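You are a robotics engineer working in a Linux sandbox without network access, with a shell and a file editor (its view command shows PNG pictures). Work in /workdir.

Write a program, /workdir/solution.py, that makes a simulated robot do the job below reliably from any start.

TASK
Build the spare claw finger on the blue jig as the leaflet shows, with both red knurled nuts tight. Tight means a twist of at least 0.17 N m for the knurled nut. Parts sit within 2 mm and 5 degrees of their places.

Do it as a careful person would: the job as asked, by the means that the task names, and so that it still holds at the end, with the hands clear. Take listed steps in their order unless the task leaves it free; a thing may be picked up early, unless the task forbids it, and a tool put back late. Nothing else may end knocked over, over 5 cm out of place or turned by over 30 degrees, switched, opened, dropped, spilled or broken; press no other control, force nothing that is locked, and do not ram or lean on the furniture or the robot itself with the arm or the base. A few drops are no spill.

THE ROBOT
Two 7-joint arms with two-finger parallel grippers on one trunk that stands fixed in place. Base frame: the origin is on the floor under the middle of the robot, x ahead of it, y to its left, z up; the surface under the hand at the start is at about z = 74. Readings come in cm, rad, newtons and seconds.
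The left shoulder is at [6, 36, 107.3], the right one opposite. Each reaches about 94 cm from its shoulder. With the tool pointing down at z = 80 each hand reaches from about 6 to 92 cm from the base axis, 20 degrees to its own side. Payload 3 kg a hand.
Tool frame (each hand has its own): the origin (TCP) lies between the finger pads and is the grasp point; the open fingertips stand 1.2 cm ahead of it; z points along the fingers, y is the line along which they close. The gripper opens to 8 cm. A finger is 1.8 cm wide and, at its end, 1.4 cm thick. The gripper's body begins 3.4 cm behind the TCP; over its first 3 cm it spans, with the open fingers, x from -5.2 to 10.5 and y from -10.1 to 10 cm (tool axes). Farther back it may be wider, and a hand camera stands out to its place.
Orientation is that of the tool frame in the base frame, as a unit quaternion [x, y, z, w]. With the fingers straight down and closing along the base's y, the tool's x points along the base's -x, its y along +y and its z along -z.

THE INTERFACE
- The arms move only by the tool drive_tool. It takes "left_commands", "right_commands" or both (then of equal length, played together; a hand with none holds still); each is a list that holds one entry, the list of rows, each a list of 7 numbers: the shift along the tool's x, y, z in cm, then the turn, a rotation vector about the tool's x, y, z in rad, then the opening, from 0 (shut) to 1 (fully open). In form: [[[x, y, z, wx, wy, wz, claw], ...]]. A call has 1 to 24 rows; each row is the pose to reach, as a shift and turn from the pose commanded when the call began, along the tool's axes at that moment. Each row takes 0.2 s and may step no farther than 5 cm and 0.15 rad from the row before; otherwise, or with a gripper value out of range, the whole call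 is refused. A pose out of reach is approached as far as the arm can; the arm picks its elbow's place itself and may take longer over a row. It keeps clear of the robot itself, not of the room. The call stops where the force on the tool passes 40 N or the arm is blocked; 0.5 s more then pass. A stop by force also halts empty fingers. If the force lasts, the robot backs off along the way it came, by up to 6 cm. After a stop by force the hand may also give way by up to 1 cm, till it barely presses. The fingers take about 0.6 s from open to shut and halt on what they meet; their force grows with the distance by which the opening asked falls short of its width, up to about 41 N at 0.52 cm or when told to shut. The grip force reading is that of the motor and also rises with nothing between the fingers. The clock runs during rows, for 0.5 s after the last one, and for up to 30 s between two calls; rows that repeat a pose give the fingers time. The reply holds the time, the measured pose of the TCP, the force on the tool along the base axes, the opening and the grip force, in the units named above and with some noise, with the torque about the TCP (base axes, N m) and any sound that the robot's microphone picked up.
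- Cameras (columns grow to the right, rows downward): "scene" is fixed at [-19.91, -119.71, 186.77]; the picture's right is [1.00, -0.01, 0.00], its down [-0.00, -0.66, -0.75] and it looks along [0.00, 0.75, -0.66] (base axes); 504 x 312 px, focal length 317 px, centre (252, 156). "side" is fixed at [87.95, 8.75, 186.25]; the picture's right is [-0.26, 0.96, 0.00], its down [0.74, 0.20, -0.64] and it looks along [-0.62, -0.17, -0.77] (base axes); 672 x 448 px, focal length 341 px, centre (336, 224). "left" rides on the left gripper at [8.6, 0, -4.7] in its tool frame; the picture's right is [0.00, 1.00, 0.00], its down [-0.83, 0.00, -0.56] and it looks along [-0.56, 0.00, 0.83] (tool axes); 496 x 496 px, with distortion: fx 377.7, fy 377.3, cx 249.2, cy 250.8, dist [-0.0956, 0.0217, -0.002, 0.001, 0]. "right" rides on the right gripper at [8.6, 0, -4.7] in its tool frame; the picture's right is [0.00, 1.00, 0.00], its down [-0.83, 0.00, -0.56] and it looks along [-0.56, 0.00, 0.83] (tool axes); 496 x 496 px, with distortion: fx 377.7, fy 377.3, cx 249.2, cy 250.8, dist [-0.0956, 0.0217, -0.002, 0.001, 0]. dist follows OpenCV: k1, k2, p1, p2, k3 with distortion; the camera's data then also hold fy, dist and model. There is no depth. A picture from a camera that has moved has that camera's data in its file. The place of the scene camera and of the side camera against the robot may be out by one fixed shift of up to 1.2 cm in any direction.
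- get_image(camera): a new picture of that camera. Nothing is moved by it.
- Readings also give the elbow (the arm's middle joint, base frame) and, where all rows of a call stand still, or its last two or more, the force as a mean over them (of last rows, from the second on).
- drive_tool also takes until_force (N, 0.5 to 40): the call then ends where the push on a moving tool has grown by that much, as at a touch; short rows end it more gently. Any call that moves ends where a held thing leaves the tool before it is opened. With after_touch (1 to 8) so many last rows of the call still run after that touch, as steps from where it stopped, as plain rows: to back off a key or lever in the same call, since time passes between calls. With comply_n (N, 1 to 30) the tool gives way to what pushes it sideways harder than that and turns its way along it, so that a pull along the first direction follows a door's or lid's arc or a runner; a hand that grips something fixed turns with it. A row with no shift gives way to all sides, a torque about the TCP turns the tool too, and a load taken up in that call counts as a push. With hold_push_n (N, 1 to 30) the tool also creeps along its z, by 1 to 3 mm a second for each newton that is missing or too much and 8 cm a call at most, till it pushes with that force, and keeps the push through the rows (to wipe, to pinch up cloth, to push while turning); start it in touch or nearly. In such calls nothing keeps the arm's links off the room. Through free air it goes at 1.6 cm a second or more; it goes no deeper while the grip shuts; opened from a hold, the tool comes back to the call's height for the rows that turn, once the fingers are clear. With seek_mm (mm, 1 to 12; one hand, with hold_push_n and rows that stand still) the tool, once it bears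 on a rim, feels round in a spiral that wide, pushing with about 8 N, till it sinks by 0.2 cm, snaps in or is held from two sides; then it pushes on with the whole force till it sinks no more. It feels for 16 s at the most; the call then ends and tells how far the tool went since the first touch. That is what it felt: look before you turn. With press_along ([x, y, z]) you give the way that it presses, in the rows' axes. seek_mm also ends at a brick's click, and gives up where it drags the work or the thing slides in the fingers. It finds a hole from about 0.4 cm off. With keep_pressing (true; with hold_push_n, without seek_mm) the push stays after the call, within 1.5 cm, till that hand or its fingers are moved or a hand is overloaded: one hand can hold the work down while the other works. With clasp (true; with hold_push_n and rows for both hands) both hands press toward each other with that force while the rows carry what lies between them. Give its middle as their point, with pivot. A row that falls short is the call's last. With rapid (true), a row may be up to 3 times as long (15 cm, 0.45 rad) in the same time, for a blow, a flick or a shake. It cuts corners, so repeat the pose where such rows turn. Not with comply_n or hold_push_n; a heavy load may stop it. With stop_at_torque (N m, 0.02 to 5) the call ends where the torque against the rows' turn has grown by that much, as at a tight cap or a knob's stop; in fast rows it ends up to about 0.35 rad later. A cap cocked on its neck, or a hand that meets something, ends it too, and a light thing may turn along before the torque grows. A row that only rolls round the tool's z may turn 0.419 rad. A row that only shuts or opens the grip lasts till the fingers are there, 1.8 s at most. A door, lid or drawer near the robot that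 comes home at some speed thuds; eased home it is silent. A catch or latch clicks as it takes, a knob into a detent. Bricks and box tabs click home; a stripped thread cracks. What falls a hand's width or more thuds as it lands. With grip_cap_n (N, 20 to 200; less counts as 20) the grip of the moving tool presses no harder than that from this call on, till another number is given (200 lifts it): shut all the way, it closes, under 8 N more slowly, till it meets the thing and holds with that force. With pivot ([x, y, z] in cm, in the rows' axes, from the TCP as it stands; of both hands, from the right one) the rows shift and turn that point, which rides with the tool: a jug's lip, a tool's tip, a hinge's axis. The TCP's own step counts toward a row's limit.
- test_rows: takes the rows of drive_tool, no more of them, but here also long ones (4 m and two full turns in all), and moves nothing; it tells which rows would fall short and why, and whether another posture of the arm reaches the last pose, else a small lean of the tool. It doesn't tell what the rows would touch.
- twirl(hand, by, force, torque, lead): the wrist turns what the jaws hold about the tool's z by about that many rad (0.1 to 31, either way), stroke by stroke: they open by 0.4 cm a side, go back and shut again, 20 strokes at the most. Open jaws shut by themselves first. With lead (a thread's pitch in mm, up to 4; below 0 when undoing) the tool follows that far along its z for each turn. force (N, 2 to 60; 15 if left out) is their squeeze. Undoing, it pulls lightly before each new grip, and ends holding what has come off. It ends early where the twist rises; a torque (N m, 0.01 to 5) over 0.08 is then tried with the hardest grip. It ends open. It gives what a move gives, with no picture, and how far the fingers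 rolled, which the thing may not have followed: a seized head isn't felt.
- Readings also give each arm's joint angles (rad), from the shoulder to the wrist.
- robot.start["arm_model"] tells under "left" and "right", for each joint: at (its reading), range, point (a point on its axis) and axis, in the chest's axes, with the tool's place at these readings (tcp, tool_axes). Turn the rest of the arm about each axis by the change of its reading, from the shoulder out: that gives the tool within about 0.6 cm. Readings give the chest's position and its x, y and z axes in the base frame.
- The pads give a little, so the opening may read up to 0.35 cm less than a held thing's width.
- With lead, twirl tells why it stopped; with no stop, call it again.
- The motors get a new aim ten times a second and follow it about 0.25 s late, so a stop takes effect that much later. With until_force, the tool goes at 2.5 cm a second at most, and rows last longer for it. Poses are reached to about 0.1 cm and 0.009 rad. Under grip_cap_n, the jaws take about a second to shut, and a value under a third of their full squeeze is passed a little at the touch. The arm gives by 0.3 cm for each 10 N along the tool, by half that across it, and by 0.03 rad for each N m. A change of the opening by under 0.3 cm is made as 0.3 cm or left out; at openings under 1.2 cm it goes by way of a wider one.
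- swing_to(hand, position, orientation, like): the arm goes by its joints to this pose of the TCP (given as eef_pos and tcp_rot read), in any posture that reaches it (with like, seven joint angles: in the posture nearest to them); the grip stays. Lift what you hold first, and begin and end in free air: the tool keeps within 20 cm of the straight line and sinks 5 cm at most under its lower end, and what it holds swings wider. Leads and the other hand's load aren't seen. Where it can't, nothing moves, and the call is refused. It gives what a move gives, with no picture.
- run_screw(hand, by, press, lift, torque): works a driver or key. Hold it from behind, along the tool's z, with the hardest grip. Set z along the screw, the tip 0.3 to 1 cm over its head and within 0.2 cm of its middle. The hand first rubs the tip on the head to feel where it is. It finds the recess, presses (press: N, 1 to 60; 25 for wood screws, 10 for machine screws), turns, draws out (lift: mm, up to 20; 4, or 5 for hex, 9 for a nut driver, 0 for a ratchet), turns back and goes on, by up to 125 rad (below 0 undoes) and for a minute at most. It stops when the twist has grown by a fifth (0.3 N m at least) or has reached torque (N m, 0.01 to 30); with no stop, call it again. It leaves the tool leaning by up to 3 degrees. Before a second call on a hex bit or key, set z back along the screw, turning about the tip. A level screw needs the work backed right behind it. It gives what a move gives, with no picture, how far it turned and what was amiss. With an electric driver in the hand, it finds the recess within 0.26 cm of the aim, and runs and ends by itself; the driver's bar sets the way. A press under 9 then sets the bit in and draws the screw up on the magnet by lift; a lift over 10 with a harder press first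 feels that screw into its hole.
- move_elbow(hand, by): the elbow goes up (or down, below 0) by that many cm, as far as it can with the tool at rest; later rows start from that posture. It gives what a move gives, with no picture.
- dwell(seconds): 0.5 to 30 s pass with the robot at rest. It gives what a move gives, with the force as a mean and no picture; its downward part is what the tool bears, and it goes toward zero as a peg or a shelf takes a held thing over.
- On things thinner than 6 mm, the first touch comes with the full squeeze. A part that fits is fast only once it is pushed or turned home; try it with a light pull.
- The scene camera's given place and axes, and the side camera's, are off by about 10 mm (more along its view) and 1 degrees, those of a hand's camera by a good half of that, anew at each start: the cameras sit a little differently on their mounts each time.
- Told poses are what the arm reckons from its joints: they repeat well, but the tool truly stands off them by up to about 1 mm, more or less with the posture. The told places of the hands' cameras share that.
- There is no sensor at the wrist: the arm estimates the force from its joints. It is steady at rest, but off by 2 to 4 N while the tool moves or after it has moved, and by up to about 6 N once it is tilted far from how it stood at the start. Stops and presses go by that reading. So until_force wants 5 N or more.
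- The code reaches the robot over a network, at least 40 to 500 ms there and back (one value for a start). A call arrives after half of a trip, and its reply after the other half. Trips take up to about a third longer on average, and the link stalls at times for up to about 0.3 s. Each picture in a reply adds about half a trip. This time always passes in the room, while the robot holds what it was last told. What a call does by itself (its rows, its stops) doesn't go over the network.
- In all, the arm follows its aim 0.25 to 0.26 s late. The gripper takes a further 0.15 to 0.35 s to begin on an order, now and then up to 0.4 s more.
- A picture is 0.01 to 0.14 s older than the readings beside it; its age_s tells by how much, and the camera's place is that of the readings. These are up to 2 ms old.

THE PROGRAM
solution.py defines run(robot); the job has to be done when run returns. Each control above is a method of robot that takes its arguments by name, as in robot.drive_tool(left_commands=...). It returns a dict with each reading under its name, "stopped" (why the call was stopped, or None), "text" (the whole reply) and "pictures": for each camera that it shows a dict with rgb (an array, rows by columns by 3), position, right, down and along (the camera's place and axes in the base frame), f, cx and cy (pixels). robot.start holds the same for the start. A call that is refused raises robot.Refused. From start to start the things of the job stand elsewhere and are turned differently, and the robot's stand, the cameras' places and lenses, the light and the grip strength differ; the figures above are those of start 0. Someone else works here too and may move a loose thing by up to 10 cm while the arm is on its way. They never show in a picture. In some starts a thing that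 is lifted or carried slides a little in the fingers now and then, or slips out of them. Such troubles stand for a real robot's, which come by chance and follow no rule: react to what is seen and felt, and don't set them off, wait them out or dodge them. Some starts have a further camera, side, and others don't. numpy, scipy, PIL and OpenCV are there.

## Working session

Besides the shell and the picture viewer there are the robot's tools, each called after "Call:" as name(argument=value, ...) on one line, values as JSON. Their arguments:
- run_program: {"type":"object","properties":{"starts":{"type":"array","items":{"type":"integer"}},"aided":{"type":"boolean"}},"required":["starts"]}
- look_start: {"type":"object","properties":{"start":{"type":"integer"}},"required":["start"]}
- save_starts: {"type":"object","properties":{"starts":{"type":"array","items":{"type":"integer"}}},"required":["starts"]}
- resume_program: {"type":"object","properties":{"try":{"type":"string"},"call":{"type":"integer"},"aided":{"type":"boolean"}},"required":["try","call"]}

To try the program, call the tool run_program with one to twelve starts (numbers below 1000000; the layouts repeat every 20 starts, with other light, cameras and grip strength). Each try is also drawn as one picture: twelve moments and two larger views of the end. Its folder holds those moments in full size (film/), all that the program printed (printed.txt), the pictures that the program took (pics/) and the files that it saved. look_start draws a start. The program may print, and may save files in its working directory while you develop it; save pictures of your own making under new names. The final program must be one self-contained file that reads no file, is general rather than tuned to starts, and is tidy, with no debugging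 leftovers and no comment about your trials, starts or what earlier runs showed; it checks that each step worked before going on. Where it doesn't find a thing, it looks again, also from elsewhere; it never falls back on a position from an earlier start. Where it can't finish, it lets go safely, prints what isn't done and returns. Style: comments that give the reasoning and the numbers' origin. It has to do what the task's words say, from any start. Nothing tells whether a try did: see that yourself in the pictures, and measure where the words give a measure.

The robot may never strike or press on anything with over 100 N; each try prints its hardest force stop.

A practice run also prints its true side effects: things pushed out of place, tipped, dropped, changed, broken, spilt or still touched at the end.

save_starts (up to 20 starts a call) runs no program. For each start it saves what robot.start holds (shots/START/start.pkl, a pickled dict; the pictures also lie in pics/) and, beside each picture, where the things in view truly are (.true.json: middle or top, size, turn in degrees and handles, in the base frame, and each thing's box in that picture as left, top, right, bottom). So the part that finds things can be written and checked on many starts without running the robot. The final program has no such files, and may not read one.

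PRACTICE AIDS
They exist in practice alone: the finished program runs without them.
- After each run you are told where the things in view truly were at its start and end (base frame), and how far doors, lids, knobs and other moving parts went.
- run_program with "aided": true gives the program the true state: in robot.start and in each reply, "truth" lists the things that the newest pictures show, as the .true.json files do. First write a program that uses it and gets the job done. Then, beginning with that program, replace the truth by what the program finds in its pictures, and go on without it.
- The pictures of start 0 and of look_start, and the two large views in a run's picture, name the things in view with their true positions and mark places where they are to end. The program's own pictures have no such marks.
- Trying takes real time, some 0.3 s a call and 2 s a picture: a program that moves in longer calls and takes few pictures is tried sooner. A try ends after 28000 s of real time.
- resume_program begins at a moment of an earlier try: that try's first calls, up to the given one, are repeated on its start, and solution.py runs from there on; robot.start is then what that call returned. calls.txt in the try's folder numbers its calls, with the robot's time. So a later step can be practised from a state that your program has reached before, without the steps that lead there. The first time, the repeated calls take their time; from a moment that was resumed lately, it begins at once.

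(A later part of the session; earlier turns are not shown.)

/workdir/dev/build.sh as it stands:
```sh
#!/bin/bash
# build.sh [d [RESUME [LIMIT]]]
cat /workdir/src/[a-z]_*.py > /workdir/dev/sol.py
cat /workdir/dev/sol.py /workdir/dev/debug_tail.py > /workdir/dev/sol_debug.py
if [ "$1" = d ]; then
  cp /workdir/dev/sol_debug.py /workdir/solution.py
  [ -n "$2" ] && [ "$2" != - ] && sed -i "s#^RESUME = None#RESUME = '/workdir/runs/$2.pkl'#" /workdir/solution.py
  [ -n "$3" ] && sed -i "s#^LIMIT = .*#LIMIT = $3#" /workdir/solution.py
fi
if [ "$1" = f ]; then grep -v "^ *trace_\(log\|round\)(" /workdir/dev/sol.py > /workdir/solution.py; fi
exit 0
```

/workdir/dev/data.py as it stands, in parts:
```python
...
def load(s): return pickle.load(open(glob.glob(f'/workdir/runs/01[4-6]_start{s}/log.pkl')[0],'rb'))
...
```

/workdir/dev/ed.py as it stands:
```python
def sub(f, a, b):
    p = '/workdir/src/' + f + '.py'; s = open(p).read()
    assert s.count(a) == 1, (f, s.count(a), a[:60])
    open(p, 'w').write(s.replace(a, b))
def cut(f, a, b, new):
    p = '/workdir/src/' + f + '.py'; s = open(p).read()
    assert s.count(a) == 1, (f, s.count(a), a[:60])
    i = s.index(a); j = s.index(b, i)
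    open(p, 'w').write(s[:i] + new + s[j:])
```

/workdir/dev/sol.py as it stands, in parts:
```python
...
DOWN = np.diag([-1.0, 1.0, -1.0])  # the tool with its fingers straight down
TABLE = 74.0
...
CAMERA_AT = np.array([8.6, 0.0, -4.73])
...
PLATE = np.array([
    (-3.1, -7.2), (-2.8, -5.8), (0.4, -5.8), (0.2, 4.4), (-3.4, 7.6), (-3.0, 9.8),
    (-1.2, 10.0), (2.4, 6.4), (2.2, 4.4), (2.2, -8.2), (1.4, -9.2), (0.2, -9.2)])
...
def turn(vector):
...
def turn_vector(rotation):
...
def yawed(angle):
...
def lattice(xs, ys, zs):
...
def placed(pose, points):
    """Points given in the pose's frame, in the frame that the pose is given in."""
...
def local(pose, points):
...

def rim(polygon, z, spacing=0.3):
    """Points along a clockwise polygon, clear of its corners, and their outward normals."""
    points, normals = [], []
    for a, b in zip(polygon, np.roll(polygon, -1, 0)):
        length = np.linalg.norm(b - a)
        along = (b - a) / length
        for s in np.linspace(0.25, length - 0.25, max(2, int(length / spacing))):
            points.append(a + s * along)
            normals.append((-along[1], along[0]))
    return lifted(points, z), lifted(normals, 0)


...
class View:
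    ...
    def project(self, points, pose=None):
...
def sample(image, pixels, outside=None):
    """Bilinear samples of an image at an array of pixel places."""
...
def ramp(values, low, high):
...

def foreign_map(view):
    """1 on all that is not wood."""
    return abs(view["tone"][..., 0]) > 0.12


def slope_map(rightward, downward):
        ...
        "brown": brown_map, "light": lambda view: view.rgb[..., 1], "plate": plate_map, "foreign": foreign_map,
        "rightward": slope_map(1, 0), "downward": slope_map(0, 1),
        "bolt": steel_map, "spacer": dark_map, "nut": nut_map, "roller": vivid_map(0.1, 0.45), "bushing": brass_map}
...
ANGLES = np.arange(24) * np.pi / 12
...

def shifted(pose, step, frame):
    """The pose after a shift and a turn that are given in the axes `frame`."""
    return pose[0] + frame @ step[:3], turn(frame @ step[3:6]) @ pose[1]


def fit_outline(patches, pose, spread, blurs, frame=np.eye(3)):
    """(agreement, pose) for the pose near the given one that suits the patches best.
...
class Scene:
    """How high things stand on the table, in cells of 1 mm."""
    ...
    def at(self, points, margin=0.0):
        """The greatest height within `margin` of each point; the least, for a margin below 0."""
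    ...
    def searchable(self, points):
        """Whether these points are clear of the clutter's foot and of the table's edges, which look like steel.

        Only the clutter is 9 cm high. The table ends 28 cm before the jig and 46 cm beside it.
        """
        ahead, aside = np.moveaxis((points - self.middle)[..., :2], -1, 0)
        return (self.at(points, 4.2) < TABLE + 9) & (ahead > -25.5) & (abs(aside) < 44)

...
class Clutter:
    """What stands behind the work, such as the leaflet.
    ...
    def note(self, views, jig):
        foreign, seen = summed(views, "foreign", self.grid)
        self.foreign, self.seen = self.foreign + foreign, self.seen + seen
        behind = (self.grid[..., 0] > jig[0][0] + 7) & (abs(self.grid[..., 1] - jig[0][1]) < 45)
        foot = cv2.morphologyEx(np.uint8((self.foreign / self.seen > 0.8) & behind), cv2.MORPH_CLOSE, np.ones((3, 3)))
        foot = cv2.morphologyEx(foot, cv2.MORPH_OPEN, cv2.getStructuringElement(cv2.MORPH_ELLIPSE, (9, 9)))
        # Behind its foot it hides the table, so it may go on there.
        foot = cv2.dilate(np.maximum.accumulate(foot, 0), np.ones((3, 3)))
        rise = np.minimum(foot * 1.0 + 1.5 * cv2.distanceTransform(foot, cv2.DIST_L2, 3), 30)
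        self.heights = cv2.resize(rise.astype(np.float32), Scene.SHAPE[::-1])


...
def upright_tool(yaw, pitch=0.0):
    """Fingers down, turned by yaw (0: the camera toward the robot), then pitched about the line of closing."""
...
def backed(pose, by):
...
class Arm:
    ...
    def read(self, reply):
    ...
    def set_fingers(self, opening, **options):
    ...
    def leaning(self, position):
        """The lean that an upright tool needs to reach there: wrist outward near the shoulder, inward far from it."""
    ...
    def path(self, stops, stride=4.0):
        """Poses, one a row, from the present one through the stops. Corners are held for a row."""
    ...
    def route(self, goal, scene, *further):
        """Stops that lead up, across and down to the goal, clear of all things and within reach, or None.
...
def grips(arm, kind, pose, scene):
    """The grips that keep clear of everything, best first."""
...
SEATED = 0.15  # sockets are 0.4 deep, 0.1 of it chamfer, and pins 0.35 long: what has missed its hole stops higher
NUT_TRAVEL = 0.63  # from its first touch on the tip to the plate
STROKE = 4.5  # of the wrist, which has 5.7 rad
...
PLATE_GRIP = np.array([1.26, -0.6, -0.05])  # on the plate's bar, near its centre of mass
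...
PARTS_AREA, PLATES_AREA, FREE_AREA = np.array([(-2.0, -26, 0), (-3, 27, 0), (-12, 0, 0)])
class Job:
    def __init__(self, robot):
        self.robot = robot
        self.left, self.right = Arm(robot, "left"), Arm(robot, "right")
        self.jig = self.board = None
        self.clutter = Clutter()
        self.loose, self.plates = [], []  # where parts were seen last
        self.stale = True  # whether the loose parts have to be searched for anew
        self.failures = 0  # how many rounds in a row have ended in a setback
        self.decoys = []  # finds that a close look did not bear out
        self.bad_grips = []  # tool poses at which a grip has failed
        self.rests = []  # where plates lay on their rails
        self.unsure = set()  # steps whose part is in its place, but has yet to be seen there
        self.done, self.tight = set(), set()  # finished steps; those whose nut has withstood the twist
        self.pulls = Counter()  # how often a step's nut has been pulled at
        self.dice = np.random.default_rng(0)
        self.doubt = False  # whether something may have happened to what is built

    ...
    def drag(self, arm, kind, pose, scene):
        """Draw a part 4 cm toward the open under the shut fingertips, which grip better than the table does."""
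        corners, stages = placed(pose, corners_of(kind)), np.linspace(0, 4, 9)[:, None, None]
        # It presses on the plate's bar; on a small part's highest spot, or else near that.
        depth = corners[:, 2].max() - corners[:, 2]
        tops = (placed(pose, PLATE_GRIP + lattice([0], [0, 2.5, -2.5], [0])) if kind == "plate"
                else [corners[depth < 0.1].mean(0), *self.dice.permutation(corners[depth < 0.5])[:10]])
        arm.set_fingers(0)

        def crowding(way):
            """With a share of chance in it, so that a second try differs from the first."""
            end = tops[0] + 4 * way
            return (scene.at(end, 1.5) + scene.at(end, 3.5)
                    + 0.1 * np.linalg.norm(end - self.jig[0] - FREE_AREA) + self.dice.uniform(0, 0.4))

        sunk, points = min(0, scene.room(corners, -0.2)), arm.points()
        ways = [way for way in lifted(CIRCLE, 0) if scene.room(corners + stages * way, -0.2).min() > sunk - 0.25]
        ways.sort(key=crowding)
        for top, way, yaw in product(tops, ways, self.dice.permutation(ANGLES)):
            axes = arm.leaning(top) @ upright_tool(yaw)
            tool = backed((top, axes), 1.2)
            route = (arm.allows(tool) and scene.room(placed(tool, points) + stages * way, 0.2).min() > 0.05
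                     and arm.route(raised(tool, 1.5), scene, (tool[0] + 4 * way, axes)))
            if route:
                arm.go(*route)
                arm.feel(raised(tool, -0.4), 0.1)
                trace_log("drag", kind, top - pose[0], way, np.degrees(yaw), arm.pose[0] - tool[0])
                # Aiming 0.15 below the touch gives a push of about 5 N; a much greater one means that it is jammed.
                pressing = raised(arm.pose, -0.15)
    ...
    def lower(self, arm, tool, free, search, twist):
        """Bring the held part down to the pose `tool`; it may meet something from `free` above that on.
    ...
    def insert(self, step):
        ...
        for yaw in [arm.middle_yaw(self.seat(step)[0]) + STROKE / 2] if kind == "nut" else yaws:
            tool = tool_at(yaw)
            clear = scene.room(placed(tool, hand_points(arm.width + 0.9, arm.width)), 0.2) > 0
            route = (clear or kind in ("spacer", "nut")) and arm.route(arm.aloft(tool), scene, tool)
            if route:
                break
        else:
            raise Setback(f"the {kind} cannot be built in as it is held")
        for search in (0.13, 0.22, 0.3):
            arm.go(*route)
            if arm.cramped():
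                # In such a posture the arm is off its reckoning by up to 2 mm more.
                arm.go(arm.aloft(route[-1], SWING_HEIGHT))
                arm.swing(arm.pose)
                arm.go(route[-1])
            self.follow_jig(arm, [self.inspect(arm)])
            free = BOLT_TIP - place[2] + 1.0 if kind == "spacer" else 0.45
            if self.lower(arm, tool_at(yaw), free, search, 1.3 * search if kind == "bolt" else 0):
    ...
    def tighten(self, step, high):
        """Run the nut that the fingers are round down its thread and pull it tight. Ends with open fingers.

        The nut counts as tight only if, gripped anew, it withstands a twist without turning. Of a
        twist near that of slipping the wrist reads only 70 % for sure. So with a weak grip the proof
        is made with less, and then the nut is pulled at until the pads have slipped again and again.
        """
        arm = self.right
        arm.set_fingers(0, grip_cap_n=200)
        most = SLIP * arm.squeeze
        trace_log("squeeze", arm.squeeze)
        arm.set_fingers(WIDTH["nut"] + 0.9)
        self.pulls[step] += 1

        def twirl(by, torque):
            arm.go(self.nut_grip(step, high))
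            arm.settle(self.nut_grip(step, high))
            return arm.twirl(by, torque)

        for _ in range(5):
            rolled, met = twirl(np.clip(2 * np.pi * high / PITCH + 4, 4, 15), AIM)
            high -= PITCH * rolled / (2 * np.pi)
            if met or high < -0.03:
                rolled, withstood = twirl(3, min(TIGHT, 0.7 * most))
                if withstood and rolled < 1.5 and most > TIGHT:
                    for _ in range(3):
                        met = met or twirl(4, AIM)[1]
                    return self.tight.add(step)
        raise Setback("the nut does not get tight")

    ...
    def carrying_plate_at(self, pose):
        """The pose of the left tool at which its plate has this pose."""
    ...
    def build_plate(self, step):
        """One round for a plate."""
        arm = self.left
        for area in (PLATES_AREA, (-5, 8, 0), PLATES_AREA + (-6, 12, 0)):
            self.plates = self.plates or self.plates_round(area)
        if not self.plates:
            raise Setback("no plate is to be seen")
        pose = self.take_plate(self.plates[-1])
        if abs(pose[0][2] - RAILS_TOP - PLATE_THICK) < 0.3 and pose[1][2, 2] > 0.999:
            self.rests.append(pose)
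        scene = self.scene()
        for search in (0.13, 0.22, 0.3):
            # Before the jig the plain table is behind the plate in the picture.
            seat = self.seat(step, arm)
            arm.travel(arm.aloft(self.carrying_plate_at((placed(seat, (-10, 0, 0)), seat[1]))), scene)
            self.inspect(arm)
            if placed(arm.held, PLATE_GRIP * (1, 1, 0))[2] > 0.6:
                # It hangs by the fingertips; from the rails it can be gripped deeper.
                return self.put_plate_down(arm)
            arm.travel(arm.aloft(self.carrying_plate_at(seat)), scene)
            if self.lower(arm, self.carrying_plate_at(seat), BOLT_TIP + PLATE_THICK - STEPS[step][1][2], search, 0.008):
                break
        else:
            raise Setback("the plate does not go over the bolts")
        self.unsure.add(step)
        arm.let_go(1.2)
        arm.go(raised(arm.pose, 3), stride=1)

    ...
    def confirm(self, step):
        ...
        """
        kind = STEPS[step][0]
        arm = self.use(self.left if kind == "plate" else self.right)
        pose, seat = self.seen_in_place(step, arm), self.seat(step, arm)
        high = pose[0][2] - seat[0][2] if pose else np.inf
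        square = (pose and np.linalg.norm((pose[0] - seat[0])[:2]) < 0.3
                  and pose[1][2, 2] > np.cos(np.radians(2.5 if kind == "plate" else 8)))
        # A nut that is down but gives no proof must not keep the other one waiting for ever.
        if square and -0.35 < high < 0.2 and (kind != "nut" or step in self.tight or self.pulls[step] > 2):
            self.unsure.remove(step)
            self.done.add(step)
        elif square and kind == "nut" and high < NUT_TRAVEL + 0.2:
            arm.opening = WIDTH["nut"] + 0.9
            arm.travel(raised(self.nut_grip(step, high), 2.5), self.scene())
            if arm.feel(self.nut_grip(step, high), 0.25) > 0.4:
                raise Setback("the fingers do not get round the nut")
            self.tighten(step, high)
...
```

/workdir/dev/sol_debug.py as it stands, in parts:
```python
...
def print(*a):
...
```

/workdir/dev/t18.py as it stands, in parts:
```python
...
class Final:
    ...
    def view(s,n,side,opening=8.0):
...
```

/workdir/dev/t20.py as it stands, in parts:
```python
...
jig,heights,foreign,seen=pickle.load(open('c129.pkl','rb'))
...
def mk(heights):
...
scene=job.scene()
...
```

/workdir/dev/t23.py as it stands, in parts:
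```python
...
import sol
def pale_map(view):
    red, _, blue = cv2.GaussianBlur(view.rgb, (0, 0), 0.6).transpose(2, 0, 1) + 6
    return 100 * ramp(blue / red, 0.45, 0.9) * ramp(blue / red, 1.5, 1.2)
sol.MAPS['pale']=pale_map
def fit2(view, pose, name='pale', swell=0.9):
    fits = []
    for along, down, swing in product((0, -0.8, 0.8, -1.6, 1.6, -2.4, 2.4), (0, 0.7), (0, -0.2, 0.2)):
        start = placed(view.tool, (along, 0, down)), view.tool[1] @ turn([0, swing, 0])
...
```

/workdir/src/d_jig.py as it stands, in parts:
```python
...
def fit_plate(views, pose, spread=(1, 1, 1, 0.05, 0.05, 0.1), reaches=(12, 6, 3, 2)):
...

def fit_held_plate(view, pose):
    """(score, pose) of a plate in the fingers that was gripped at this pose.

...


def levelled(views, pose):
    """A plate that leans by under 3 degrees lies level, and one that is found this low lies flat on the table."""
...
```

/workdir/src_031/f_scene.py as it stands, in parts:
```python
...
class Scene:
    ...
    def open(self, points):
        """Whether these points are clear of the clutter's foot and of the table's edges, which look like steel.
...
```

```bash
cd /workdir/dev; python - <<'EOF'
from ed import *
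s=open('/workdir/src/d_jig.py').read()
a=s.index('def fit_held_plate'); b=s.index('def levelled')
s=s[:a]+'''def stands_out(view, pose):
    """The share of a plate's visible outline that is paler just inside than just outside."""
    points, normals = rim(PLATE, -0.06)
    inner, outer = (view.project(placed(pose, points + by * normals)) for by in (-0.08, 0.08))
    shown = sample(view["clear"], inner, 0) * sample(view["clear"], outer, 0) > 0.99
    return np.sum(shown & (sample(view["pale"], inner) - sample(view["pale"], outer) > 0.1)) / (shown.sum() + 3)


def fit_held_plate(view, pose):
    """(score, pose) of a plate in the fingers that was gripped at this pose.

    It may have slid along its bar or down the pads, or swung about them; such a pose has to suit clearly better.
    Any other change, and one under 2 mm and 3.5 degrees, may be the picture's error and counts by half.
    """
    fits, frame = [], view.tool[1]
    for along, down, swing in product((0, -0.8, 0.8, -1.6, 1.6, -2.4, 2.4), (0, 0.7), (0, -0.2, 0.2)):
        start = shifted(pose, np.array([along, 0, down, 0, swing, 0]), frame)
        share, now = fit_plate([view], start, (0.2, 0.4, 0.1, 0.03, 0.01, 0.02), (30, 15, 8, 4, 2))
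        handicap = 0.1 * bool(along or down or swing) + 0.03 * (bool(down) + bool(swing))
        fits.append(((share + stands_out(view, now)) / 2 - handicap, now))
    score, now = max(fits, key=lambda fit: fit[0])
    step = np.r_[(now[0] - pose[0]) @ frame, turn_vector(now[1] @ pose[1].T) @ frame]
    slid = np.linalg.norm(step[[0, 2]]) > 0.25 or abs(step[4]) > 0.06
    return score, shifted(pose, step * ((1, 0.5, 1, 0.5, 1, 0.5) if slid else 0.5), frame)


'''.replace("under 2 mm","under 2.5 mm")+s[b:]
open('/workdir/src/d_jig.py','w').write(s)
# shifted belongs with the geometry now
blk='''def shifted(pose, step, frame):
    """The pose after a shift and a turn that are given in the axes `frame`."""
    return pose[0] + frame @ step[:3], turn(frame @ step[3:6]) @ pose[1]


'''
sub('e_parts',blk,'')
sub('a_head','def rim(polygon',blk+'def rim(polygon')
sub('c_maps','def foreign_map(view):','''def pale_map(view):
    """Unlike the plate's own map, it also shows a plate where that mirrors the dark hand over it."""
    red, _, blue = cv2.GaussianBlur(view.rgb, (0, 0), 0.6).transpose(2, 0, 1) + 6
    return ramp(blue / red, 0.45, 0.9) * ramp(blue / red, 1.5, 1.2)


def foreign_map(view):''')
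sub('c_maps','''"rightward": slope_map(1, 0), "downward": slope_map(0, 1),''','''"pale": pale_map, "rightward": slope_map(1, 0), "downward": slope_map(0, 1),''')
sub('i_job','''self.pulls = Counter()  # how often a step's nut has been pulled at''','''self.tries = Counter()  # how often a step's plate has been lowered, or its nut pulled at''')
sub('i_job','self.pulls[step] += 1','self.tries[step] += 1')
sub('i_job','self.pulls[step] > 2','self.tries[step] > 2')
sub('i_job','''        for search in (0.13, 0.22, 0.3):
            # Before the jig''','''        for _ in SEARCHES:
            # Before the jig''')
sub('i_job','''            if placed(arm.held, PLATE_GRIP * (1, 1, 0))[2] > 0.6:
                # It hangs by the fingertips; from the rails it can be gripped deeper.
''','''            if placed(arm.held, PLATE_GRIP * (1, 1, 0))[2] > 0.6 or -arm.held[1][2, 2] < np.cos(0.12):
                # It hangs by the fingertips, or so aslant that the hand would lean onto a bolt; it is gripped anew.
''')
sub('i_job','''            if self.lower(arm, self.carrying_plate_at(seat),''','''            search = SEARCHES[self.tries[step] % len(SEARCHES)]
            self.tries[step] += 1
            if self.lower(arm, self.carrying_plate_at(seat),''')
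sub('i_job','for search in (0.13, 0.22, 0.3):','for search in SEARCHES:')
sub('i_job','NUT_TRAVEL = 0.63','''SEARCHES = (0.13, 0.22, 0.3)  # how widely a part that has missed its hole is rubbed round, try by try
NUT_TRAVEL = 0.63''')
EOF
./build.sh >/dev/null; cat > t27.py <<'EOF'
from t18 import *
data=pickle.load(open('held.pkl','rb'))
for run,n,v,held in data:
    v.maps={}
    pose=placed(v.tool,held[0]),v.tool[1]@held[1]
    t0=time.time(); sc,now=fit_held_plate(v,pose); h=local(v.tool,now[0]),v.tool[1].T@now[1]
    print(f'{run[-3:]} {n} {sc:.2f} {h[0]-held[0]} {np.degrees(turn_vector(h[1]@held[1].T)).round(1)} z {placed(h, PLATE_GRIP * (1, 1, 0))[2]:.2f} aslant {-h[1][2, 2] < np.cos(0.12)} {time.time()-t0:.1f}s')
a=[]
for run,t,v,held,tr in pickle.load(open('heldlog.pkl','rb')):
    v.rgb=v.rgb.astype(np.float32); pose=placed(v.tool,held[0]),v.tool[1]@held[1]
    sc,now=fit_held_plate(v,pose); v.maps={}
    if sc<=0.4: now=pose
    c=placed(now,(-0.5,0.4,-0.2)); yaw=np.degrees(np.arctan2(now[1][1,0],now[1][0,0]))-90
    a.append(np.r_[sc,(c-tr['centre'])@v.tool[1],(yaw-tr['yaw']+180)%360-180,np.degrees(np.arccos(min(1,now[1][2,2])))-tr['tilt'],-(v.tool[1].T@now[1])[2,2]<np.cos(0.12)])
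a=np.array(a); print('low',(a[:,0]<=0.4).sum(),'mean',a.mean(0),'sd',a.std(0),'max',abs(a).max(0))
EOF
python t27.py > o27.txt &
cat > t28.py <<'EOF'
exec(open('t20.py').read().split("F=Final")[0])
job,arm=mk(heights); job.board=(np.array([55.5,-17.5,TABLE]),yawed(0)); scene=job.scene()
print('rows y; cols x=65.5,67.5')
for name,z,ax in (('upside',74.73,DOWN),('upright',74.73,np.eye(3))):
  for y in (-12,-9,-6,-3,0,7,14,19):
    s=''
    for x in (65.9,67.8):
        pose=(np.array([x,y,z]),ax); ok='-'
        for _,g in zip(range(25),grips(arm,'nut',pose,scene)):
            arm.opening=g.opening
            if arm.route(backed(g.tool,3.5),scene,g.tool): ok=g.then; break
        s+=f' {ok:20}'
    print(name,y,s,flush=True)
EOF
time python t28.py; wait; cat o27.txt
```

```text
rows y; cols x=65.5,67.5
upside -12  pass it over         pass it over        
upside -9  pass it over         pass it over        
upside -6  pass it over         pass it over        
upside -3  -                    pass it over        
upside 0  -                    -                   
upside 7  -                    -                   
upside 14  -                    -                   
upside 19  -                    -                   
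upright -12  build it in          build it in         
upright -9  build it in          build it in         
upright -6  build it in          build it in         
upright -3  stand it up          build it in         
upright 0  -                    -                   
upright 7  stand it up          -                   
upright 14  -                    -                   
upright 19  stand it up          stand it up         
127 153 0.62 [-0.05  0.01  0.09] [ 1.1 -0.1  0.2] z 0.07 aslant False 0.3s
127 379 0.61 [-0.07  0.03  0.04] [ 0.3 -0.5 -0. ] z -0.01 aslant False 0.3s
127 390 0.55 [0.5  0.04 0.31] [ 0.6 -1.6  0.1] z 0.25 aslant False 0.3s
127 403 0.66 [0.5  0.04 0.3 ] [ 0.8 -1.7  0.1] z 0.25 aslant False 0.3s
127 435 0.58 [-0.02  0.02  0.11] [ 0.6 -0.1  0.2] z 0.07 aslant False 0.4s
128 162 0.72 [-0.07  0.02  0.07] [0.5 0.6 0.3] z 0.04 aslant False 0.3s
128 175 0.88 [-0.09  0.03  0.25] [ 0.4 -8.1  0.4] z 0.13 aslant True 0.3s
128 187 0.76 [-0.1   0.03  0.29] [ -0.1 -16.6   0.4] z 0.06 aslant True 0.3s
128 375 0.85 [-0.    0.02  0.12] [0.5 0.7 0.2] z 0.09 aslant False 0.3s
128 387 0.81 [0.55 0.03 0.47] [0.5 2.7 0.5] z 0.46 aslant False 0.3s
128 399 0.76 [0.51 0.03 0.56] [0.1 0.3 0.3] z 0.52 aslant False 0.3s
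128 434 0.80 [-0.02  0.02  0.1 ] [0.4 0.8 0.2] z 0.06 aslant False 0.3s
128 447 0.85 [-0.01  0.03  0.1 ] [ 0.6 -0.5  0.4] z 0.06 aslant False 0.3s
128 459 0.84 [-0.01  0.03  0.11] [ 0.6 -1.4  0.4] z 0.06 aslant False 0.3s
124 208 0.51 [0.41 0.03 0.32] [ 0.4 -1.9  0.1] z 0.26 aslant False 0.3s
124 221 0.48 [0.43 0.04 0.18] [ 0.3 -1.6  0. ] z 0.12 aslant False 0.3s
124 232 0.58 [0.42 0.03 0.22] [ 0.3 -1.3  0.1] z 0.17 aslant False 0.3s
124 265 0.53 [0.01 0.02 0.  ] [ 0.  -0.3 -0.3] z -0.05 aslant False 0.3s
130 155 0.57 [-2.71 -0.01  1.18] [-2.2  3.3  0.3] z 1.11 aslant False 0.3s
130 167 0.73 [-2.67  0.01  0.48] [  1.8 -12.7   0.3] z 0.33 aslant True 0.3s
130 180 0.72 [-2.66  0.01  0.44] [  1.7 -12.8   0.2] z 0.29 aslant True 0.3s
130 230 0.85 [0.16 0.01 0.29] [0.  0.3 0.1] z 0.25 aslant False 0.3s
130 242 0.65 [ 2.39  0.01 -0.27] [ 0.2 10.8  0.1] z -0.20 aslant True 0.3s
130 259 0.43 [ 2.19  0.01 -0.57] [ 0.1 16.7  0.2] z -0.45 aslant True 0.3s
low 1 mean [ 0.81 -0.07  0.01  0.03  0.03  0.16  0.05] sd [0.1  0.06 0.06 0.09 0.39 1.   0.22] max [0.9  0.21 0.15 0.38 0.94 3.68 1.  ]
real	0m8.621s
user	0m8.450s
sys	0m0.080s
```

```bash
cd /workdir/dev; python - <<'EOF'
from ed import *
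sub('i_job','''        arm.set_fingers(0)

        def crowding(way):''','''        # From behind the jig the way into the open leads round the end on this hand's side.
        behind = tops[0][0] - self.jig[0][0] > 4.5 and (tops[0][1] - self.jig[0][1]) * arm.sign < 15
        goal, pull = ((9, 22 * arm.sign, 0), 0.3) if behind else (FREE_AREA, 0.1)
        arm.set_fingers(0)

        def crowding(way):''')
sub('i_job','''+ 0.1 * np.linalg.norm(end - self.jig[0] - FREE_AREA) + self.dice''','''+ pull * np.linalg.norm(end - self.jig[0] - goal) + self.dice''')
EOF
./build.sh >/dev/null; cat > t29.py <<'EOF'
exec(open('t20.py').read().split("F=Final")[0])
def sim(p,ax,done):
    job,arm=mk(heights); job.done=set(range(done)); job.board=(np.array([55.5,-17.5,TABLE]),yawed(0)); scene=job.scene(); job.dice=np.random.default_rng(int(abs(p[1])*10))
    p=np.array(p,float); moves=[]
    arm.set_fingers=lambda o,**k:(setattr(arm,'opening',o),setattr(arm,'width',o))
    arm.go=lambda *s,**k:None; arm.feel=lambda *a,**k:0
    arm.follow=lambda stops,*a,**k:moves.append(stops[1][0]-stops[0][0])
    tr=[]
    for i in range(25):
        pose=(p.copy(),ax); tr.append(tuple(p[:2].round(1).tolist()))
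        arm.width=8
        for _,g in zip(range(25),grips(arm,'nut',pose,scene)):
            arm.opening=g.opening
            if arm.route(backed(g.tool,3.5),scene,g.tool): return g.then,i,tr
        moves.clear()
        try: job.drag(arm,'nut',pose,scene)
        except Setback: pass
        if moves: p+=0.58*moves[0]
    return 'STUCK',25,tr
pts=[(66.4,-0.3),(67.5,7),(64.3,4),(69,12),(66,17),(67,21),(66,25),(64.3,13)]
for x,y in pts[int(sys.argv[1])::2]:
    for ax in (DOWN,np.eye(3)):
        print((x,y),ax[2,2],*sim((x,y,74.73),ax,8),flush=True)
EOF
time (python t29.py 0 > o0.txt & python t29.py 1 > o1.txt; wait); cat o0.txt o1.txt
```

```text
Traceback (most recent call last):
  File "/workdir/dev/t29.py", line 23, in <module>
    print((x,y),ax[2,2],*sim((x,y,74.73),ax,8),flush=True)
                         ~~~^^^^^^^^^^^^^^^^^^
  File "/workdir/dev/t29.py", line 16, in sim
    try: job.drag(arm,'nut',pose,scene)
         ~~~~~~~~^^^^^^^^^^^^^^^^^^^^^^
  File "/workdir/dev/sol.py", line 1576, in drag
    trace_log("drag", kind, top - pose[0], way, np.degrees(yaw), arm.pose[0] - tool[0])
    ^^^^^^^^^
NameError: name 'trace_log' is not defined. Did you mean: 'track_jig'?
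Traceback (most recent call last):
  File "/workdir/dev/t29.py", line 23, in <module>
    print((x,y),ax[2,2],*sim((x,y,74.73),ax,8),flush=True)
                         ~~~^^^^^^^^^^^^^^^^^^
  File "/workdir/dev/t29.py", line 16, in sim
    try: job.drag(arm,'nut',pose,scene)
         ~~~~~~~~^^^^^^^^^^^^^^^^^^^^^^
  File "/workdir/dev/sol.py", line 1576, in drag
    trace_log("drag", kind, top - pose[0], way, np.degrees(yaw), arm.pose[0] - tool[0])
    ^^^^^^^^^
NameError: name 'trace_log' is not defined. Did you mean: 'track_jig'?

real	0m0.850s
user	0m1.463s
sys	0m0.144s
```

```bash
cd /workdir/dev; sed -i '1a sol.trace_log=lambda *a,**k:None' t29.py; time (python t29.py 0 > o0.txt & python t29.py 1 > o1.txt; wait); cat o0.txt o1.txt
```

```text
(66.4, -0.3) -1.0 pass it over 2 [(66.4, -0.3), (66.4, -2.6), (66.4, -4.9)]
(66.4, -0.3) 1.0 stand it up 0 [(66.4, -0.3)]
(64.3, 4) -1.0 STUCK 25 [(64.3, 4.0), (65.9, 2.4), (66.5, 4.6), (67.1, 2.4), (67.1, 4.7), (67.7, 2.4), (67.1, 4.7), (67.7, 2.4), (67.7, 4.8), (67.1, 2.5), (67.7, 4.8), (67.7, 2.4), (67.7, 4.8), (67.1, 2.5), (67.1, 4.8), (67.7, 2.6), (67.1, 4.8), (67.7, 2.6), (67.7, 4.9), (67.1, 2.7), (67.1, 5.0), (67.1, 2.7), (67.7, 4.9), (67.7, 2.6), (67.7, 4.9)]
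(64.3, 4) 1.0 stand it up 0 [(64.3, 4.0)]
(66, 17) -1.0 pass it over 5 [(66.0, 17.0), (64.4, 18.6), (62.7, 20.3), (61.1, 21.9), (58.8, 21.9), (56.5, 22.5)]
(66, 17) 1.0 stand it up 3 [(66.0, 17.0), (66.0, 14.7), (65.4, 16.9), (63.8, 18.6)]
(66, 25) -1.0 pass it over 3 [(66.0, 25.0), (66.6, 22.8), (66.6, 20.4), (65.0, 22.1)]
(66, 25) 1.0 stand it up 0 [(66.0, 25.0)]
(67.5, 7) -1.0 STUCK 25 [(67.5, 7.0), (68.1, 4.8), (68.1, 2.4), (67.5, 4.7), (67.5, 2.4), (68.1, 4.6), (68.1, 2.3), (67.5, 4.5), (67.5, 2.2), (67.5, 4.5), (67.5, 2.2), (67.5, 4.5), (66.9, 2.3), (67.5, 4.5), (67.5, 2.2), (67.5, 4.5), (66.9, 2.3), (67.5, 4.5), (67.5, 2.2), (67.5, 4.5), (67.5, 2.2), (67.5, 4.5), (67.5, 2.2), (67.5, 4.5), (67.5, 2.2)]
(67.5, 7) 1.0 stand it up 8 [(67.5, 7.0), (68.1, 4.8), (67.5, 2.5), (68.1, 4.8), (67.5, 2.5), (68.1, 4.8), (68.1, 2.4), (67.5, 4.7), (66.9, 2.4)]
(69, 12) -1.0 STUCK 25 [(69.0, 12.0), (69.0, 12.0), (69.0, 12.0), (69.0, 12.0), (69.0, 12.0), (69.0, 12.0), (69.0, 12.0), (69.0, 12.0), (69.0, 12.0), (69.0, 12.0), (69.0, 12.0), (69.0, 12.0), (69.0, 12.0), (69.0, 12.0), (69.0, 12.0), (69.0, 12.0), (69.0, 12.0), (69.0, 12.0), (69.0, 12.0), (69.0, 12.0), (69.0, 12.0), (69.0, 12.0), (69.0, 12.0), (69.0, 12.0), (69.0, 12.0)]
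(69, 12) 1.0 STUCK 25 [(69.0, 12.0), (69.0, 12.0), (69.0, 12.0), (69.0, 12.0), (69.0, 12.0), (69.0, 12.0), (69.0, 12.0), (69.0, 12.0), (69.0, 12.0), (69.0, 12.0), (69.0, 12.0), (69.0, 12.0), (69.0, 12.0), (69.0, 12.0), (69.0, 12.0), (69.0, 12.0), (69.0, 12.0), (69.0, 12.0), (69.0, 12.0), (69.0, 12.0), (69.0, 12.0), (69.0, 12.0), (69.0, 12.0), (69.0, 12.0), (69.0, 12.0)]
(67, 21) -1.0 pass it over 4 [(67.0, 21.0), (67.0, 23.3), (64.7, 23.3), (65.8, 21.3), (63.8, 22.5)]
(67, 21) 1.0 stand it up 0 [(67.0, 21.0)]
(64.3, 13) -1.0 pass it over 9 [(64.3, 13.0), (64.3, 15.3), (64.3, 17.6), (64.3, 20.0), (64.9, 17.7), (64.3, 20.0), (64.9, 17.7), (64.3, 20.0), (64.9, 17.7), (64.9, 20.0)]
(64.3, 13) 1.0 stand it up 1 [(64.3, 13.0), (64.3, 15.3)]
real	1m55.937s
user	2m9.621s
sys	0m0.208s
```

```bash
cd /workdir/dev; python - <<'EOF'
from ed import *
sub('f_scene','''        rise = np.minimum(foot * 1.0 + 1.5 * cv2.distanceTransform(foot, cv2.DIST_L2, 3), 30)
''','''        # The leaflet, the steepest of such things, rises by 1 cm for each cell of its depth.
        rise = np.minimum(1.5 * cv2.distanceTransform(foot, cv2.DIST_L2, 3), 1.1 * np.cumsum(foot, 0))
        rise = np.minimum(foot + rise, 30)
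''')
sub('f_scene','self.at(points, 4.2)','self.at(points, 5.0)')
sub('i_job','''        for top, way, yaw in product(tops, ways, self.dice.permutation(ANGLES)):
            axes = arm.leaning(top) @ upright_tool(yaw)
''','''        # A slight pitch lifts the camera's stalk over the bolts' tips.
        for top, way, pitch, yaw in product(tops, ways, (0, 0.17), self.dice.permutation(ANGLES)):
            axes = arm.leaning(top) @ upright_tool(yaw, pitch)
''')
EOF
./build.sh >/dev/null; python - <<'EOF'
from sol import *
print((upright_tool(0,0.17)@CAMERA_AT), upright_tool(0,0)@CAMERA_AT)
EOF
python t19.py | head -6; time (python t29.py 0 > o0.txt & python t29.py 1 > o1.txt; wait); cat o0.txt o1.txt | cut -c1-260
```

```text
[-7.67579648  0.          6.11678415] [-8.6   0.    4.73]
[58.49  6.93 73.99] -0.32003754297546694
-10 [ 0.   0.   0.   0.   0.   0.   0.   2.8  5.   7.2  9.4 11.6 13.8 16.  18.2 20.4 21.8 21.9 21.9 21.9]
0 [ 0.   0.   0.   0.   0.   0.   0.   2.8  5.   7.2  9.4 11.6 13.8 16.  18.2 20.4 22.6 24.8 27.  29.2]
7 [ 0.   0.   0.   0.   0.   0.   0.   2.8  5.   7.2  9.4 11.6 13.8 16.  18.2 20.4 22.6 24.8 27.  29.2]
14 [ 0.   0.   0.   0.   0.   0.   0.   2.8  5.   7.2  9.4 11.6 13.8 16.  18.2 20.4 22.6 24.8 27.  29.2]
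25 [ 0.   0.   0.   0.   0.   0.   0.   1.8  4.3  6.5  8.5  9.7 10.5 11.5 12.6 13.4 14.6 15.9 17.1 18.4]
(66.4, -0.3) -1.0 pass it over 0 [(66.4, -0.3)]
(66.4, -0.3) 1.0 stand it up 0 [(66.4, -0.3)]
(64.3, 4) -1.0 pass it over 0 [(64.3, 4.0)]
(64.3, 4) 1.0 stand it up 0 [(64.3, 4.0)]
(66, 17) -1.0 pass it over 2 [(66.0, 17.0), (66.6, 19.2), (65.0, 20.9)]
(66, 17) 1.0 stand it up 1 [(66.0, 17.0), (66.6, 19.2)]
(66, 25) -1.0 pass it over 3 [(66.0, 25.0), (66.6, 22.8), (66.6, 20.4), (64.6, 21.6)]
(66, 25) 1.0 stand it up 0 [(66.0, 25.0)]
(67.5, 7) -1.0 pass it over 11 [(67.5, 7.0), (68.1, 4.8), (68.1, 2.4), (67.5, 4.7), (68.1, 2.4), (68.1, 4.8), (68.1, 2.4), (67.5, 4.7), (67.5, 2.4), (66.9, 0.1), (66.9, -2.2), (68.1, -4.2)]
(67.5, 7) 1.0 stand it up 2 [(67.5, 7.0), (68.1, 4.8), (67.5, 2.5)]
(69, 12) -1.0 pass it over 5 [(69.0, 12.0), (68.4, 9.8), (68.4, 7.4), (68.4, 5.1), (68.4, 2.8), (66.2, 2.2)]
(69, 12) 1.0 stand it up 5 [(69.0, 12.0), (68.4, 9.8), (68.4, 7.4), (68.4, 5.1), (68.4, 2.8), (66.2, 2.2)]
(67, 21) -1.0 pass it over 15 [(67.0, 21.0), (68.2, 19.0), (67.0, 21.0), (68.2, 19.0), (67.0, 21.0), (68.2, 19.0), (67.6, 21.2), (68.2, 19.0), (67.6, 21.2), (68.2, 19.0), (67.0, 21.0), (68.2, 19.0), (68.2, 21.3), (66.2, 22.5), (66.8, 20.2), (64.7, 21.4)]
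(67, 21) 1.0 stand it up 0 [(67.0, 21.0)]
(64.3, 13) -1.0 pass it over 8 [(64.3, 13.0), (65.9, 11.4), (66.5, 9.1), (67.1, 6.9), (67.7, 4.6), (67.1, 2.4), (67.1, 0.1), (67.1, -2.2), (67.7, -4.5)]
(64.3, 13) 1.0 stand it up 3 [(64.3, 13.0), (65.9, 11.4), (66.5, 9.1), (67.1, 6.9)]
real	0m18.744s
user	0m23.470s
sys	0m0.204s
```

```bash
cd /workdir/dev; python - <<'EOF'
from ed import *
sub('i_job','''behind = tops[0][0] - self.jig[0][0] > 4.5 and (tops[0][1] - self.jig[0][1]) * arm.sign < 15
        goal, pull = ((9, 22 * arm.sign, 0), 0.3) if behind else (FREE_AREA, 0.1)''','''ahead, aside, _ = (tops[0] - self.jig[0]) * (1, arm.sign, 1)
        goal, pull = ((9, 22 * arm.sign, 0), 0.3) if ahead > 4.5 and -11 < aside < 15 else (FREE_AREA, 0.1)''')
sub('i_job','(0, 0.17), self.dice','(0, 0.15, 0.3), self.dice')
EOF
./build.sh >/dev/null; python t29.py 0 > o0.txt; python t29.py 1 > o1.txt; cat o0.txt o1.txt | cut -c1-200; cat > t30.py <<'EOF'
from t18 import *
import re
for d in sorted(glob.glob('/workdir/runs/0*_start*')):
    run=d.split('/')[-1]; st=int(run.split('start')[1])
    if not 112<=st<=131 or st%2!=int(sys.argv[1]): continue
    F=Final(run); jig=F.jig['right']; cl=Clutter()
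    L=sorted(int(os.path.basename(f).split('_')[0]) for f in glob.glob(f'{F.dir}/*_left.png'))[1:6]
    Rr=sorted(int(os.path.basename(f).split('_')[0]) for f in glob.glob(f'{F.dir}/*_right.png'))[1:9]
    cl.note([F.view(n,'left') for n in L]+[F.view(n,'right') for n in Rr],jig); sc=Scene(jig,None,cl.heights)
    T=[t for f in glob.glob(f'/workdir/shots/{st%20}/**/*.true.json',recursive=True) for t in (lambda d: d if isinstance(d,list) else d.get('things',d))(json.load(open(f))) if 'leaflet' in t['name']][0]
    ax=yawed(np.radians(T['yaw']+90)); c=np.array(T['centre'])
    g=lattice(np.linspace(0.2,11,23),np.linspace(-21,21,43),[0]); P=np.r_[c[:2],TABLE]+(g-(9.65,0,0))@ax.T; P[:,2]+=2*g[:,0]
    gap=sc.at(P,0.35)-P[:,2]; mid=abs(g[:,1])<14
    old=Scene(jig,None,None)
    print(st,T['yaw'],T['centre'],'mid min %.1f'%gap[mid].min(),'all min %.1f'%gap.min(),'at',g[gap.argmin()][:2],'low part %.1f'%gap[g[:,0]<5].min(),flush=True)
EOF
time (python t30.py 0 > o0.txt & python t30.py 1 > o1.txt; wait); cat o0.txt o1.txt
```

```text
(66.4, -0.3) -1.0 pass it over 0 [(66.4, -0.3)]
(66.4, -0.3) 1.0 stand it up 0 [(66.4, -0.3)]
(64.3, 4) -1.0 pass it over 0 [(64.3, 4.0)]
(64.3, 4) 1.0 stand it up 0 [(64.3, 4.0)]
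(66, 17) -1.0 pass it over 2 [(66.0, 17.0), (66.6, 19.2), (65.0, 20.9)]
(66, 17) 1.0 stand it up 1 [(66.0, 17.0), (66.6, 19.2)]
(66, 25) -1.0 pass it over 2 [(66.0, 25.0), (63.8, 24.4), (61.5, 23.8)]
(66, 25) 1.0 stand it up 0 [(66.0, 25.0)]
(67.5, 7) -1.0 pass it over 11 [(67.5, 7.0), (68.1, 4.8), (68.1, 2.4), (67.5, 4.7), (68.1, 2.4), (68.1, 4.8), (68.1, 2.4), (67.5, 4.7), (67.5, 2.4), (66.9, 0.1), (66.9, -2.2), (68.1, -4.2)]
(67.5, 7) 1.0 stand it up 2 [(67.5, 7.0), (68.1, 4.8), (67.5, 2.5)]
(69, 12) -1.0 pass it over 5 [(69.0, 12.0), (68.4, 9.8), (68.4, 7.4), (68.4, 5.1), (68.4, 2.8), (66.2, 2.2)]
(69, 12) 1.0 stand it up 5 [(69.0, 12.0), (68.4, 9.8), (68.4, 7.4), (68.4, 5.1), (68.4, 2.8), (66.2, 2.2)]
(67, 21) -1.0 pass it over 1 [(67.0, 21.0), (64.8, 21.6)]
(67, 21) 1.0 stand it up 0 [(67.0, 21.0)]
(64.3, 13) -1.0 pass it over 8 [(64.3, 13.0), (65.9, 11.4), (66.5, 9.1), (67.1, 6.9), (67.7, 4.6), (67.1, 2.4), (67.1, 0.1), (67.1, -2.2), (67.7, -4.5)]
(64.3, 13) 1.0 stand it up 3 [(64.3, 13.0), (65.9, 11.4), (66.5, 9.1), (67.1, 6.9)]
112 -99.0 [84.4, 7.7, 87.3] mid min 0.9 all min -18.7 at [ 11. -21.] low part -5.9
114 -96.0 [85.3, 7.0, 87.3] mid min 0.4 all min -19.3 at [ 11. -21.] low part -6.2
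116 -93.0 [78.1, 7.1, 87.3] mid min 1.3 all min -17.6 at [ 11. -21.] low part -5.4
118 -91.0 [76.3, 7.8, 87.3] mid min 0.9 all min -18.4 at [ 11. -21.] low part -5.4
120 -78.0 [78.2, -2.6, 87.3] mid min 1.3 all min -15.1 at [11. 21.] low part -5.1
122 -96.0 [88.2, 12.5, 87.3] mid min 1.7 all min -18.4 at [ 11. -21.] low part -6.2
124 -83.0 [85.3, 1.3, 87.3] mid min 0.4 all min -14.7 at [ 11. -21.] low part -4.2
113 -100.0 [84.2, 8.1, 87.3] mid min 1.7 all min -18.7 at [ 11. -21.] low part -5.7Traceback (most recent call last):
  File "/workdir/dev/t30.py", line 10, in <module>
    T=[t for f in glob.glob(f'/workdir/shots/{st%20}/**/*.true.json',recursive=True) for t in (lambda d: d if isinstance(d,list) else d.get('things',d))(json.load(open(f))) if 'leaflet' in t['name']][0]
      ~~~~~~~~~~~~~~~~~~~~~~~~~~~~~~~~~~~~~~~~~~~~~~~~~~~~~~~~~~~~~~~~~~~~~~~~~~~~~~~~~~~~~~~~~~~~~~~~~~~~~~~~~~~~~~~~~~~~~~~~~~~~~~~~~~~~~~~~~~~~~~~~~~~~~~~~~~~~~~~~~~~~~~~~~~~~~~~~~~~~~~~~~~~~~~~~~^^^
IndexError: list index out of range
Traceback (most recent call last):
  File "/workdir/dev/t30.py", line 10, in <module>
    T=[t for f in glob.glob(f'/workdir/shots/{st%20}/**/*.true.json',recursive=True) for t in (lambda d: d if isinstance(d,list) else d.get('things',d))(json.load(open(f))) if 'leaflet' in t['name']][0]
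      ~~~~~~~~~~~~~~~~~~~~~~~~~~~~~~~~~~~~~~~~~~~~~~~~~~~~~~~~~~~~~~~~~~~~~~~~~~~~~~~~~~~~~~~~~~~~~~~~~~~~~~~~~~~~~~~~~~~~~~~~~~~~~~~~~~~~~~~~~~~~~~~~~~~~~~~~~~~~~~~~~~~~~~~~~~~~~~~~~~~~~~~~~~~~~~~~~^^^
IndexError: list index out of range

real	0m7.310s
user	0m11.200s
sys	0m0.355s
```

```bash
cd /workdir/dev; python - <<'EOF'
from ed import *
sub('f_scene','''        # The leaflet, the steepest of such things, rises by 1 cm for each cell of its depth.
        rise = np.minimum(1.5 * cv2.distanceTransform(foot, cv2.DIST_L2, 3), 1.1 * np.cumsum(foot, 0))
        rise = np.minimum(foot + rise, 30)
''','''        # The leaflet, the steepest of such things, rises by 1 cm for each cell of its depth, and is 27 high.
        rise = np.minimum(foot + 1.1 * np.cumsum(foot, 0), 30)
''')
EOF
./build.sh >/dev/null; cat > t30.py <<'EOF'
from t18 import *
import sol
N={'hex bolt':'bolt','black spacer':'spacer','pivot bushing':'bushing','grip roller':'roller','knurled nut':'nut'}
for d in sorted(glob.glob('/workdir/runs/0*_start*')):
    run=d.split('/')[-1]; st=int(run.split('start')[1])
    if not 112<=st<=131 or st%2!=int(sys.argv[1]): continue
    F=Final(run); jig=F.jig['right']; cl=Clutter()
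    L=sorted(int(os.path.basename(f).split('_')[0]) for f in glob.glob(f'{F.dir}/*_left.png'))[1:6]
    Rr=sorted(int(os.path.basename(f).split('_')[0]) for f in glob.glob(f'{F.dir}/*_right.png'))[1:9]
    cl.note([F.view(n,'left') for n in L]+[F.view(n,'right') for n in Rr],jig); sc=Scene(jig,None,cl.heights)
    foot=np.uint8(cl.heights[2::5,2::5]>1.0); oldh=cv2.resize(np.minimum(foot*1.0+1.5*cv2.distanceTransform(foot,cv2.DIST_L2,3),30).astype(np.float32),Scene.SHAPE[::-1])
    ALL=[t for f in glob.glob(f'/workdir/shots/{st%20}/**/*.true.json',recursive=True) for t in (lambda d: d if isinstance(d,list) else d.get('things',d))(json.load(open(f)))]
    pickle.dump((jig,cl.heights,oldh,ALL),open(f'cl_{st}.pkl','wb'))
    T=[t for t in ALL if 'leaflet' in t['name']]; s=f'{st} '
    if T:
        T=T[0]; ax=yawed(np.radians(T['yaw']+90)); c=np.array(T['centre'])
        g=lattice(np.linspace(0.2,11,23),np.linspace(-21,21,43),[0]); P=np.r_[c[:2],TABLE]+(g-(9.65,0,0))@ax.T; P[:,2]+=2*g[:,0]
        gap=sc.at(P,0.35)-P[:,2]; mid=abs(g[:,1])<14
        s+=f"{T['yaw']} mid {gap[mid].min():.1f} all {gap.min():.1f} at {g[gap.argmin()][:2]} low {gap[g[:,0]<5].min():.1f} share<0 {(gap<0).mean():.2f} (old {(Scene(jig,None,oldh).at(P,0.35)<P[:,2]).mean():.2f})"
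    parts={tuple(t['centre']):t for t in ALL if t['name'] in N}
    s+=' unsearchable: %s / old %s'%([c for c in parts if not sc.searchable(np.array(c))],[c for c in parts if Scene(jig,None,oldh).at(np.array(c),4.2)>=TABLE+9])
    print(s,flush=True)
EOF
time (python t30.py 0 > o0.txt & python t30.py 1 > o1.txt; wait); cat o0.txt o1.txt; python - <<'EOF'
import pickle,numpy as np,cv2
ims=[]
for st in (112,113,116,118,120,129,127,131):
    jig,new,old,ALL=pickle.load(open(f'/workdir/dev/cl_{st}.pkl','rb'))
    ims.append(np.hstack([cv2.resize(cv2.applyColorMap(np.uint8(h[350:]*8.4),cv2.COLORMAP_JET),None,fx=.3,fy=.3) for h in (old,new)]))
cv2.imwrite('/workdir/dev/a.png',np.hstack([np.vstack(ims[:4]),np.vstack(ims[4:])]))
EOF
```

```text
112 -99.0 mid 0.9 all -12.0 at [ 11. -21.] low -3.0 share<0 0.03 (old 0.08) unsearchable: [] / old []
114 -96.0 mid 0.4 all -9.3 at [ 11. -21.] low -0.8 share<0 0.02 (old 0.08) unsearchable: [] / old []
116 -93.0 mid 1.3 all -2.4 at [  9.53 -21.  ] low -1.2 share<0 0.02 (old 0.10) unsearchable: [] / old []
118 -91.0 mid 0.9 all -0.1 at [  0.2 -21. ] low -0.1 share<0 0.00 (old 0.10) unsearchable: [] / old []
120 -78.0 mid 1.3 all -9.6 at [11. 21.] low -0.5 share<0 0.01 (old 0.11) unsearchable: [] / old []
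122 -96.0 mid 1.7 all -6.9 at [ 11. -21.] low -1.0 share<0 0.03 (old 0.08) unsearchable: [] / old []
124 -83.0 mid 0.4 all -0.4 at [ 0.2 21. ] low -0.4 share<0 0.00 (old 0.12) unsearchable: [] / old []
126  unsearchable: [] / old []
128 -105.0 mid 0.9 all -15.9 at [ 11. -21.] low -4.5 share<0 0.05 (old 0.08) unsearchable: [] / old []
130 -92.0 mid 1.3 all -0.4 at [  0.2 -21. ] low -0.4 share<0 0.00 (old 0.10) unsearchable: [] / old []
113 -100.0 mid 1.7 all -12.0 at [ 11. -21.] low -2.3 share<0 0.03 (old 0.08) unsearchable: [] / old []
115  unsearchable: [] / old []
117 -104.0 mid 1.3 all -14.2 at [ 11. -21.] low -3.0 share<0 0.03 (old 0.07) unsearchable: [] / old []
119 -98.0 mid -0.1 all -6.7 at [ 11. -21.] low -0.4 share<0 0.03 (old 0.07) unsearchable: [] / old []
121 -98.0 mid 0.4 all -9.1 at [ 11. -21.] low -0.5 share<0 0.02 (old 0.10) unsearchable: [] / old []
123 -80.0 mid 0.4 all -2.5 at [11. 21.] low -1.5 share<0 0.02 (old 0.11) unsearchable: [] / old []
125 -80.0 mid 1.3 all -0.4 at [  0.2 -21. ] low -0.4 share<0 0.00 (old 0.07) unsearchable: [] / old []
127 -84.0 mid 0.9 all 0.6 at [  0.2 -21. ] low 0.6 share<0 0.00 (old 0.08) unsearchable: [] / old []
129 -90.0 mid 1.9 all -0.2 at [  0.2 -21. ] low -0.2 share<0 0.00 (old 0.09) unsearchable: [] / old []
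131  unsearchable: [] / old []
real	0m11.955s
user	0m22.924s
sys	0m0.466s
```

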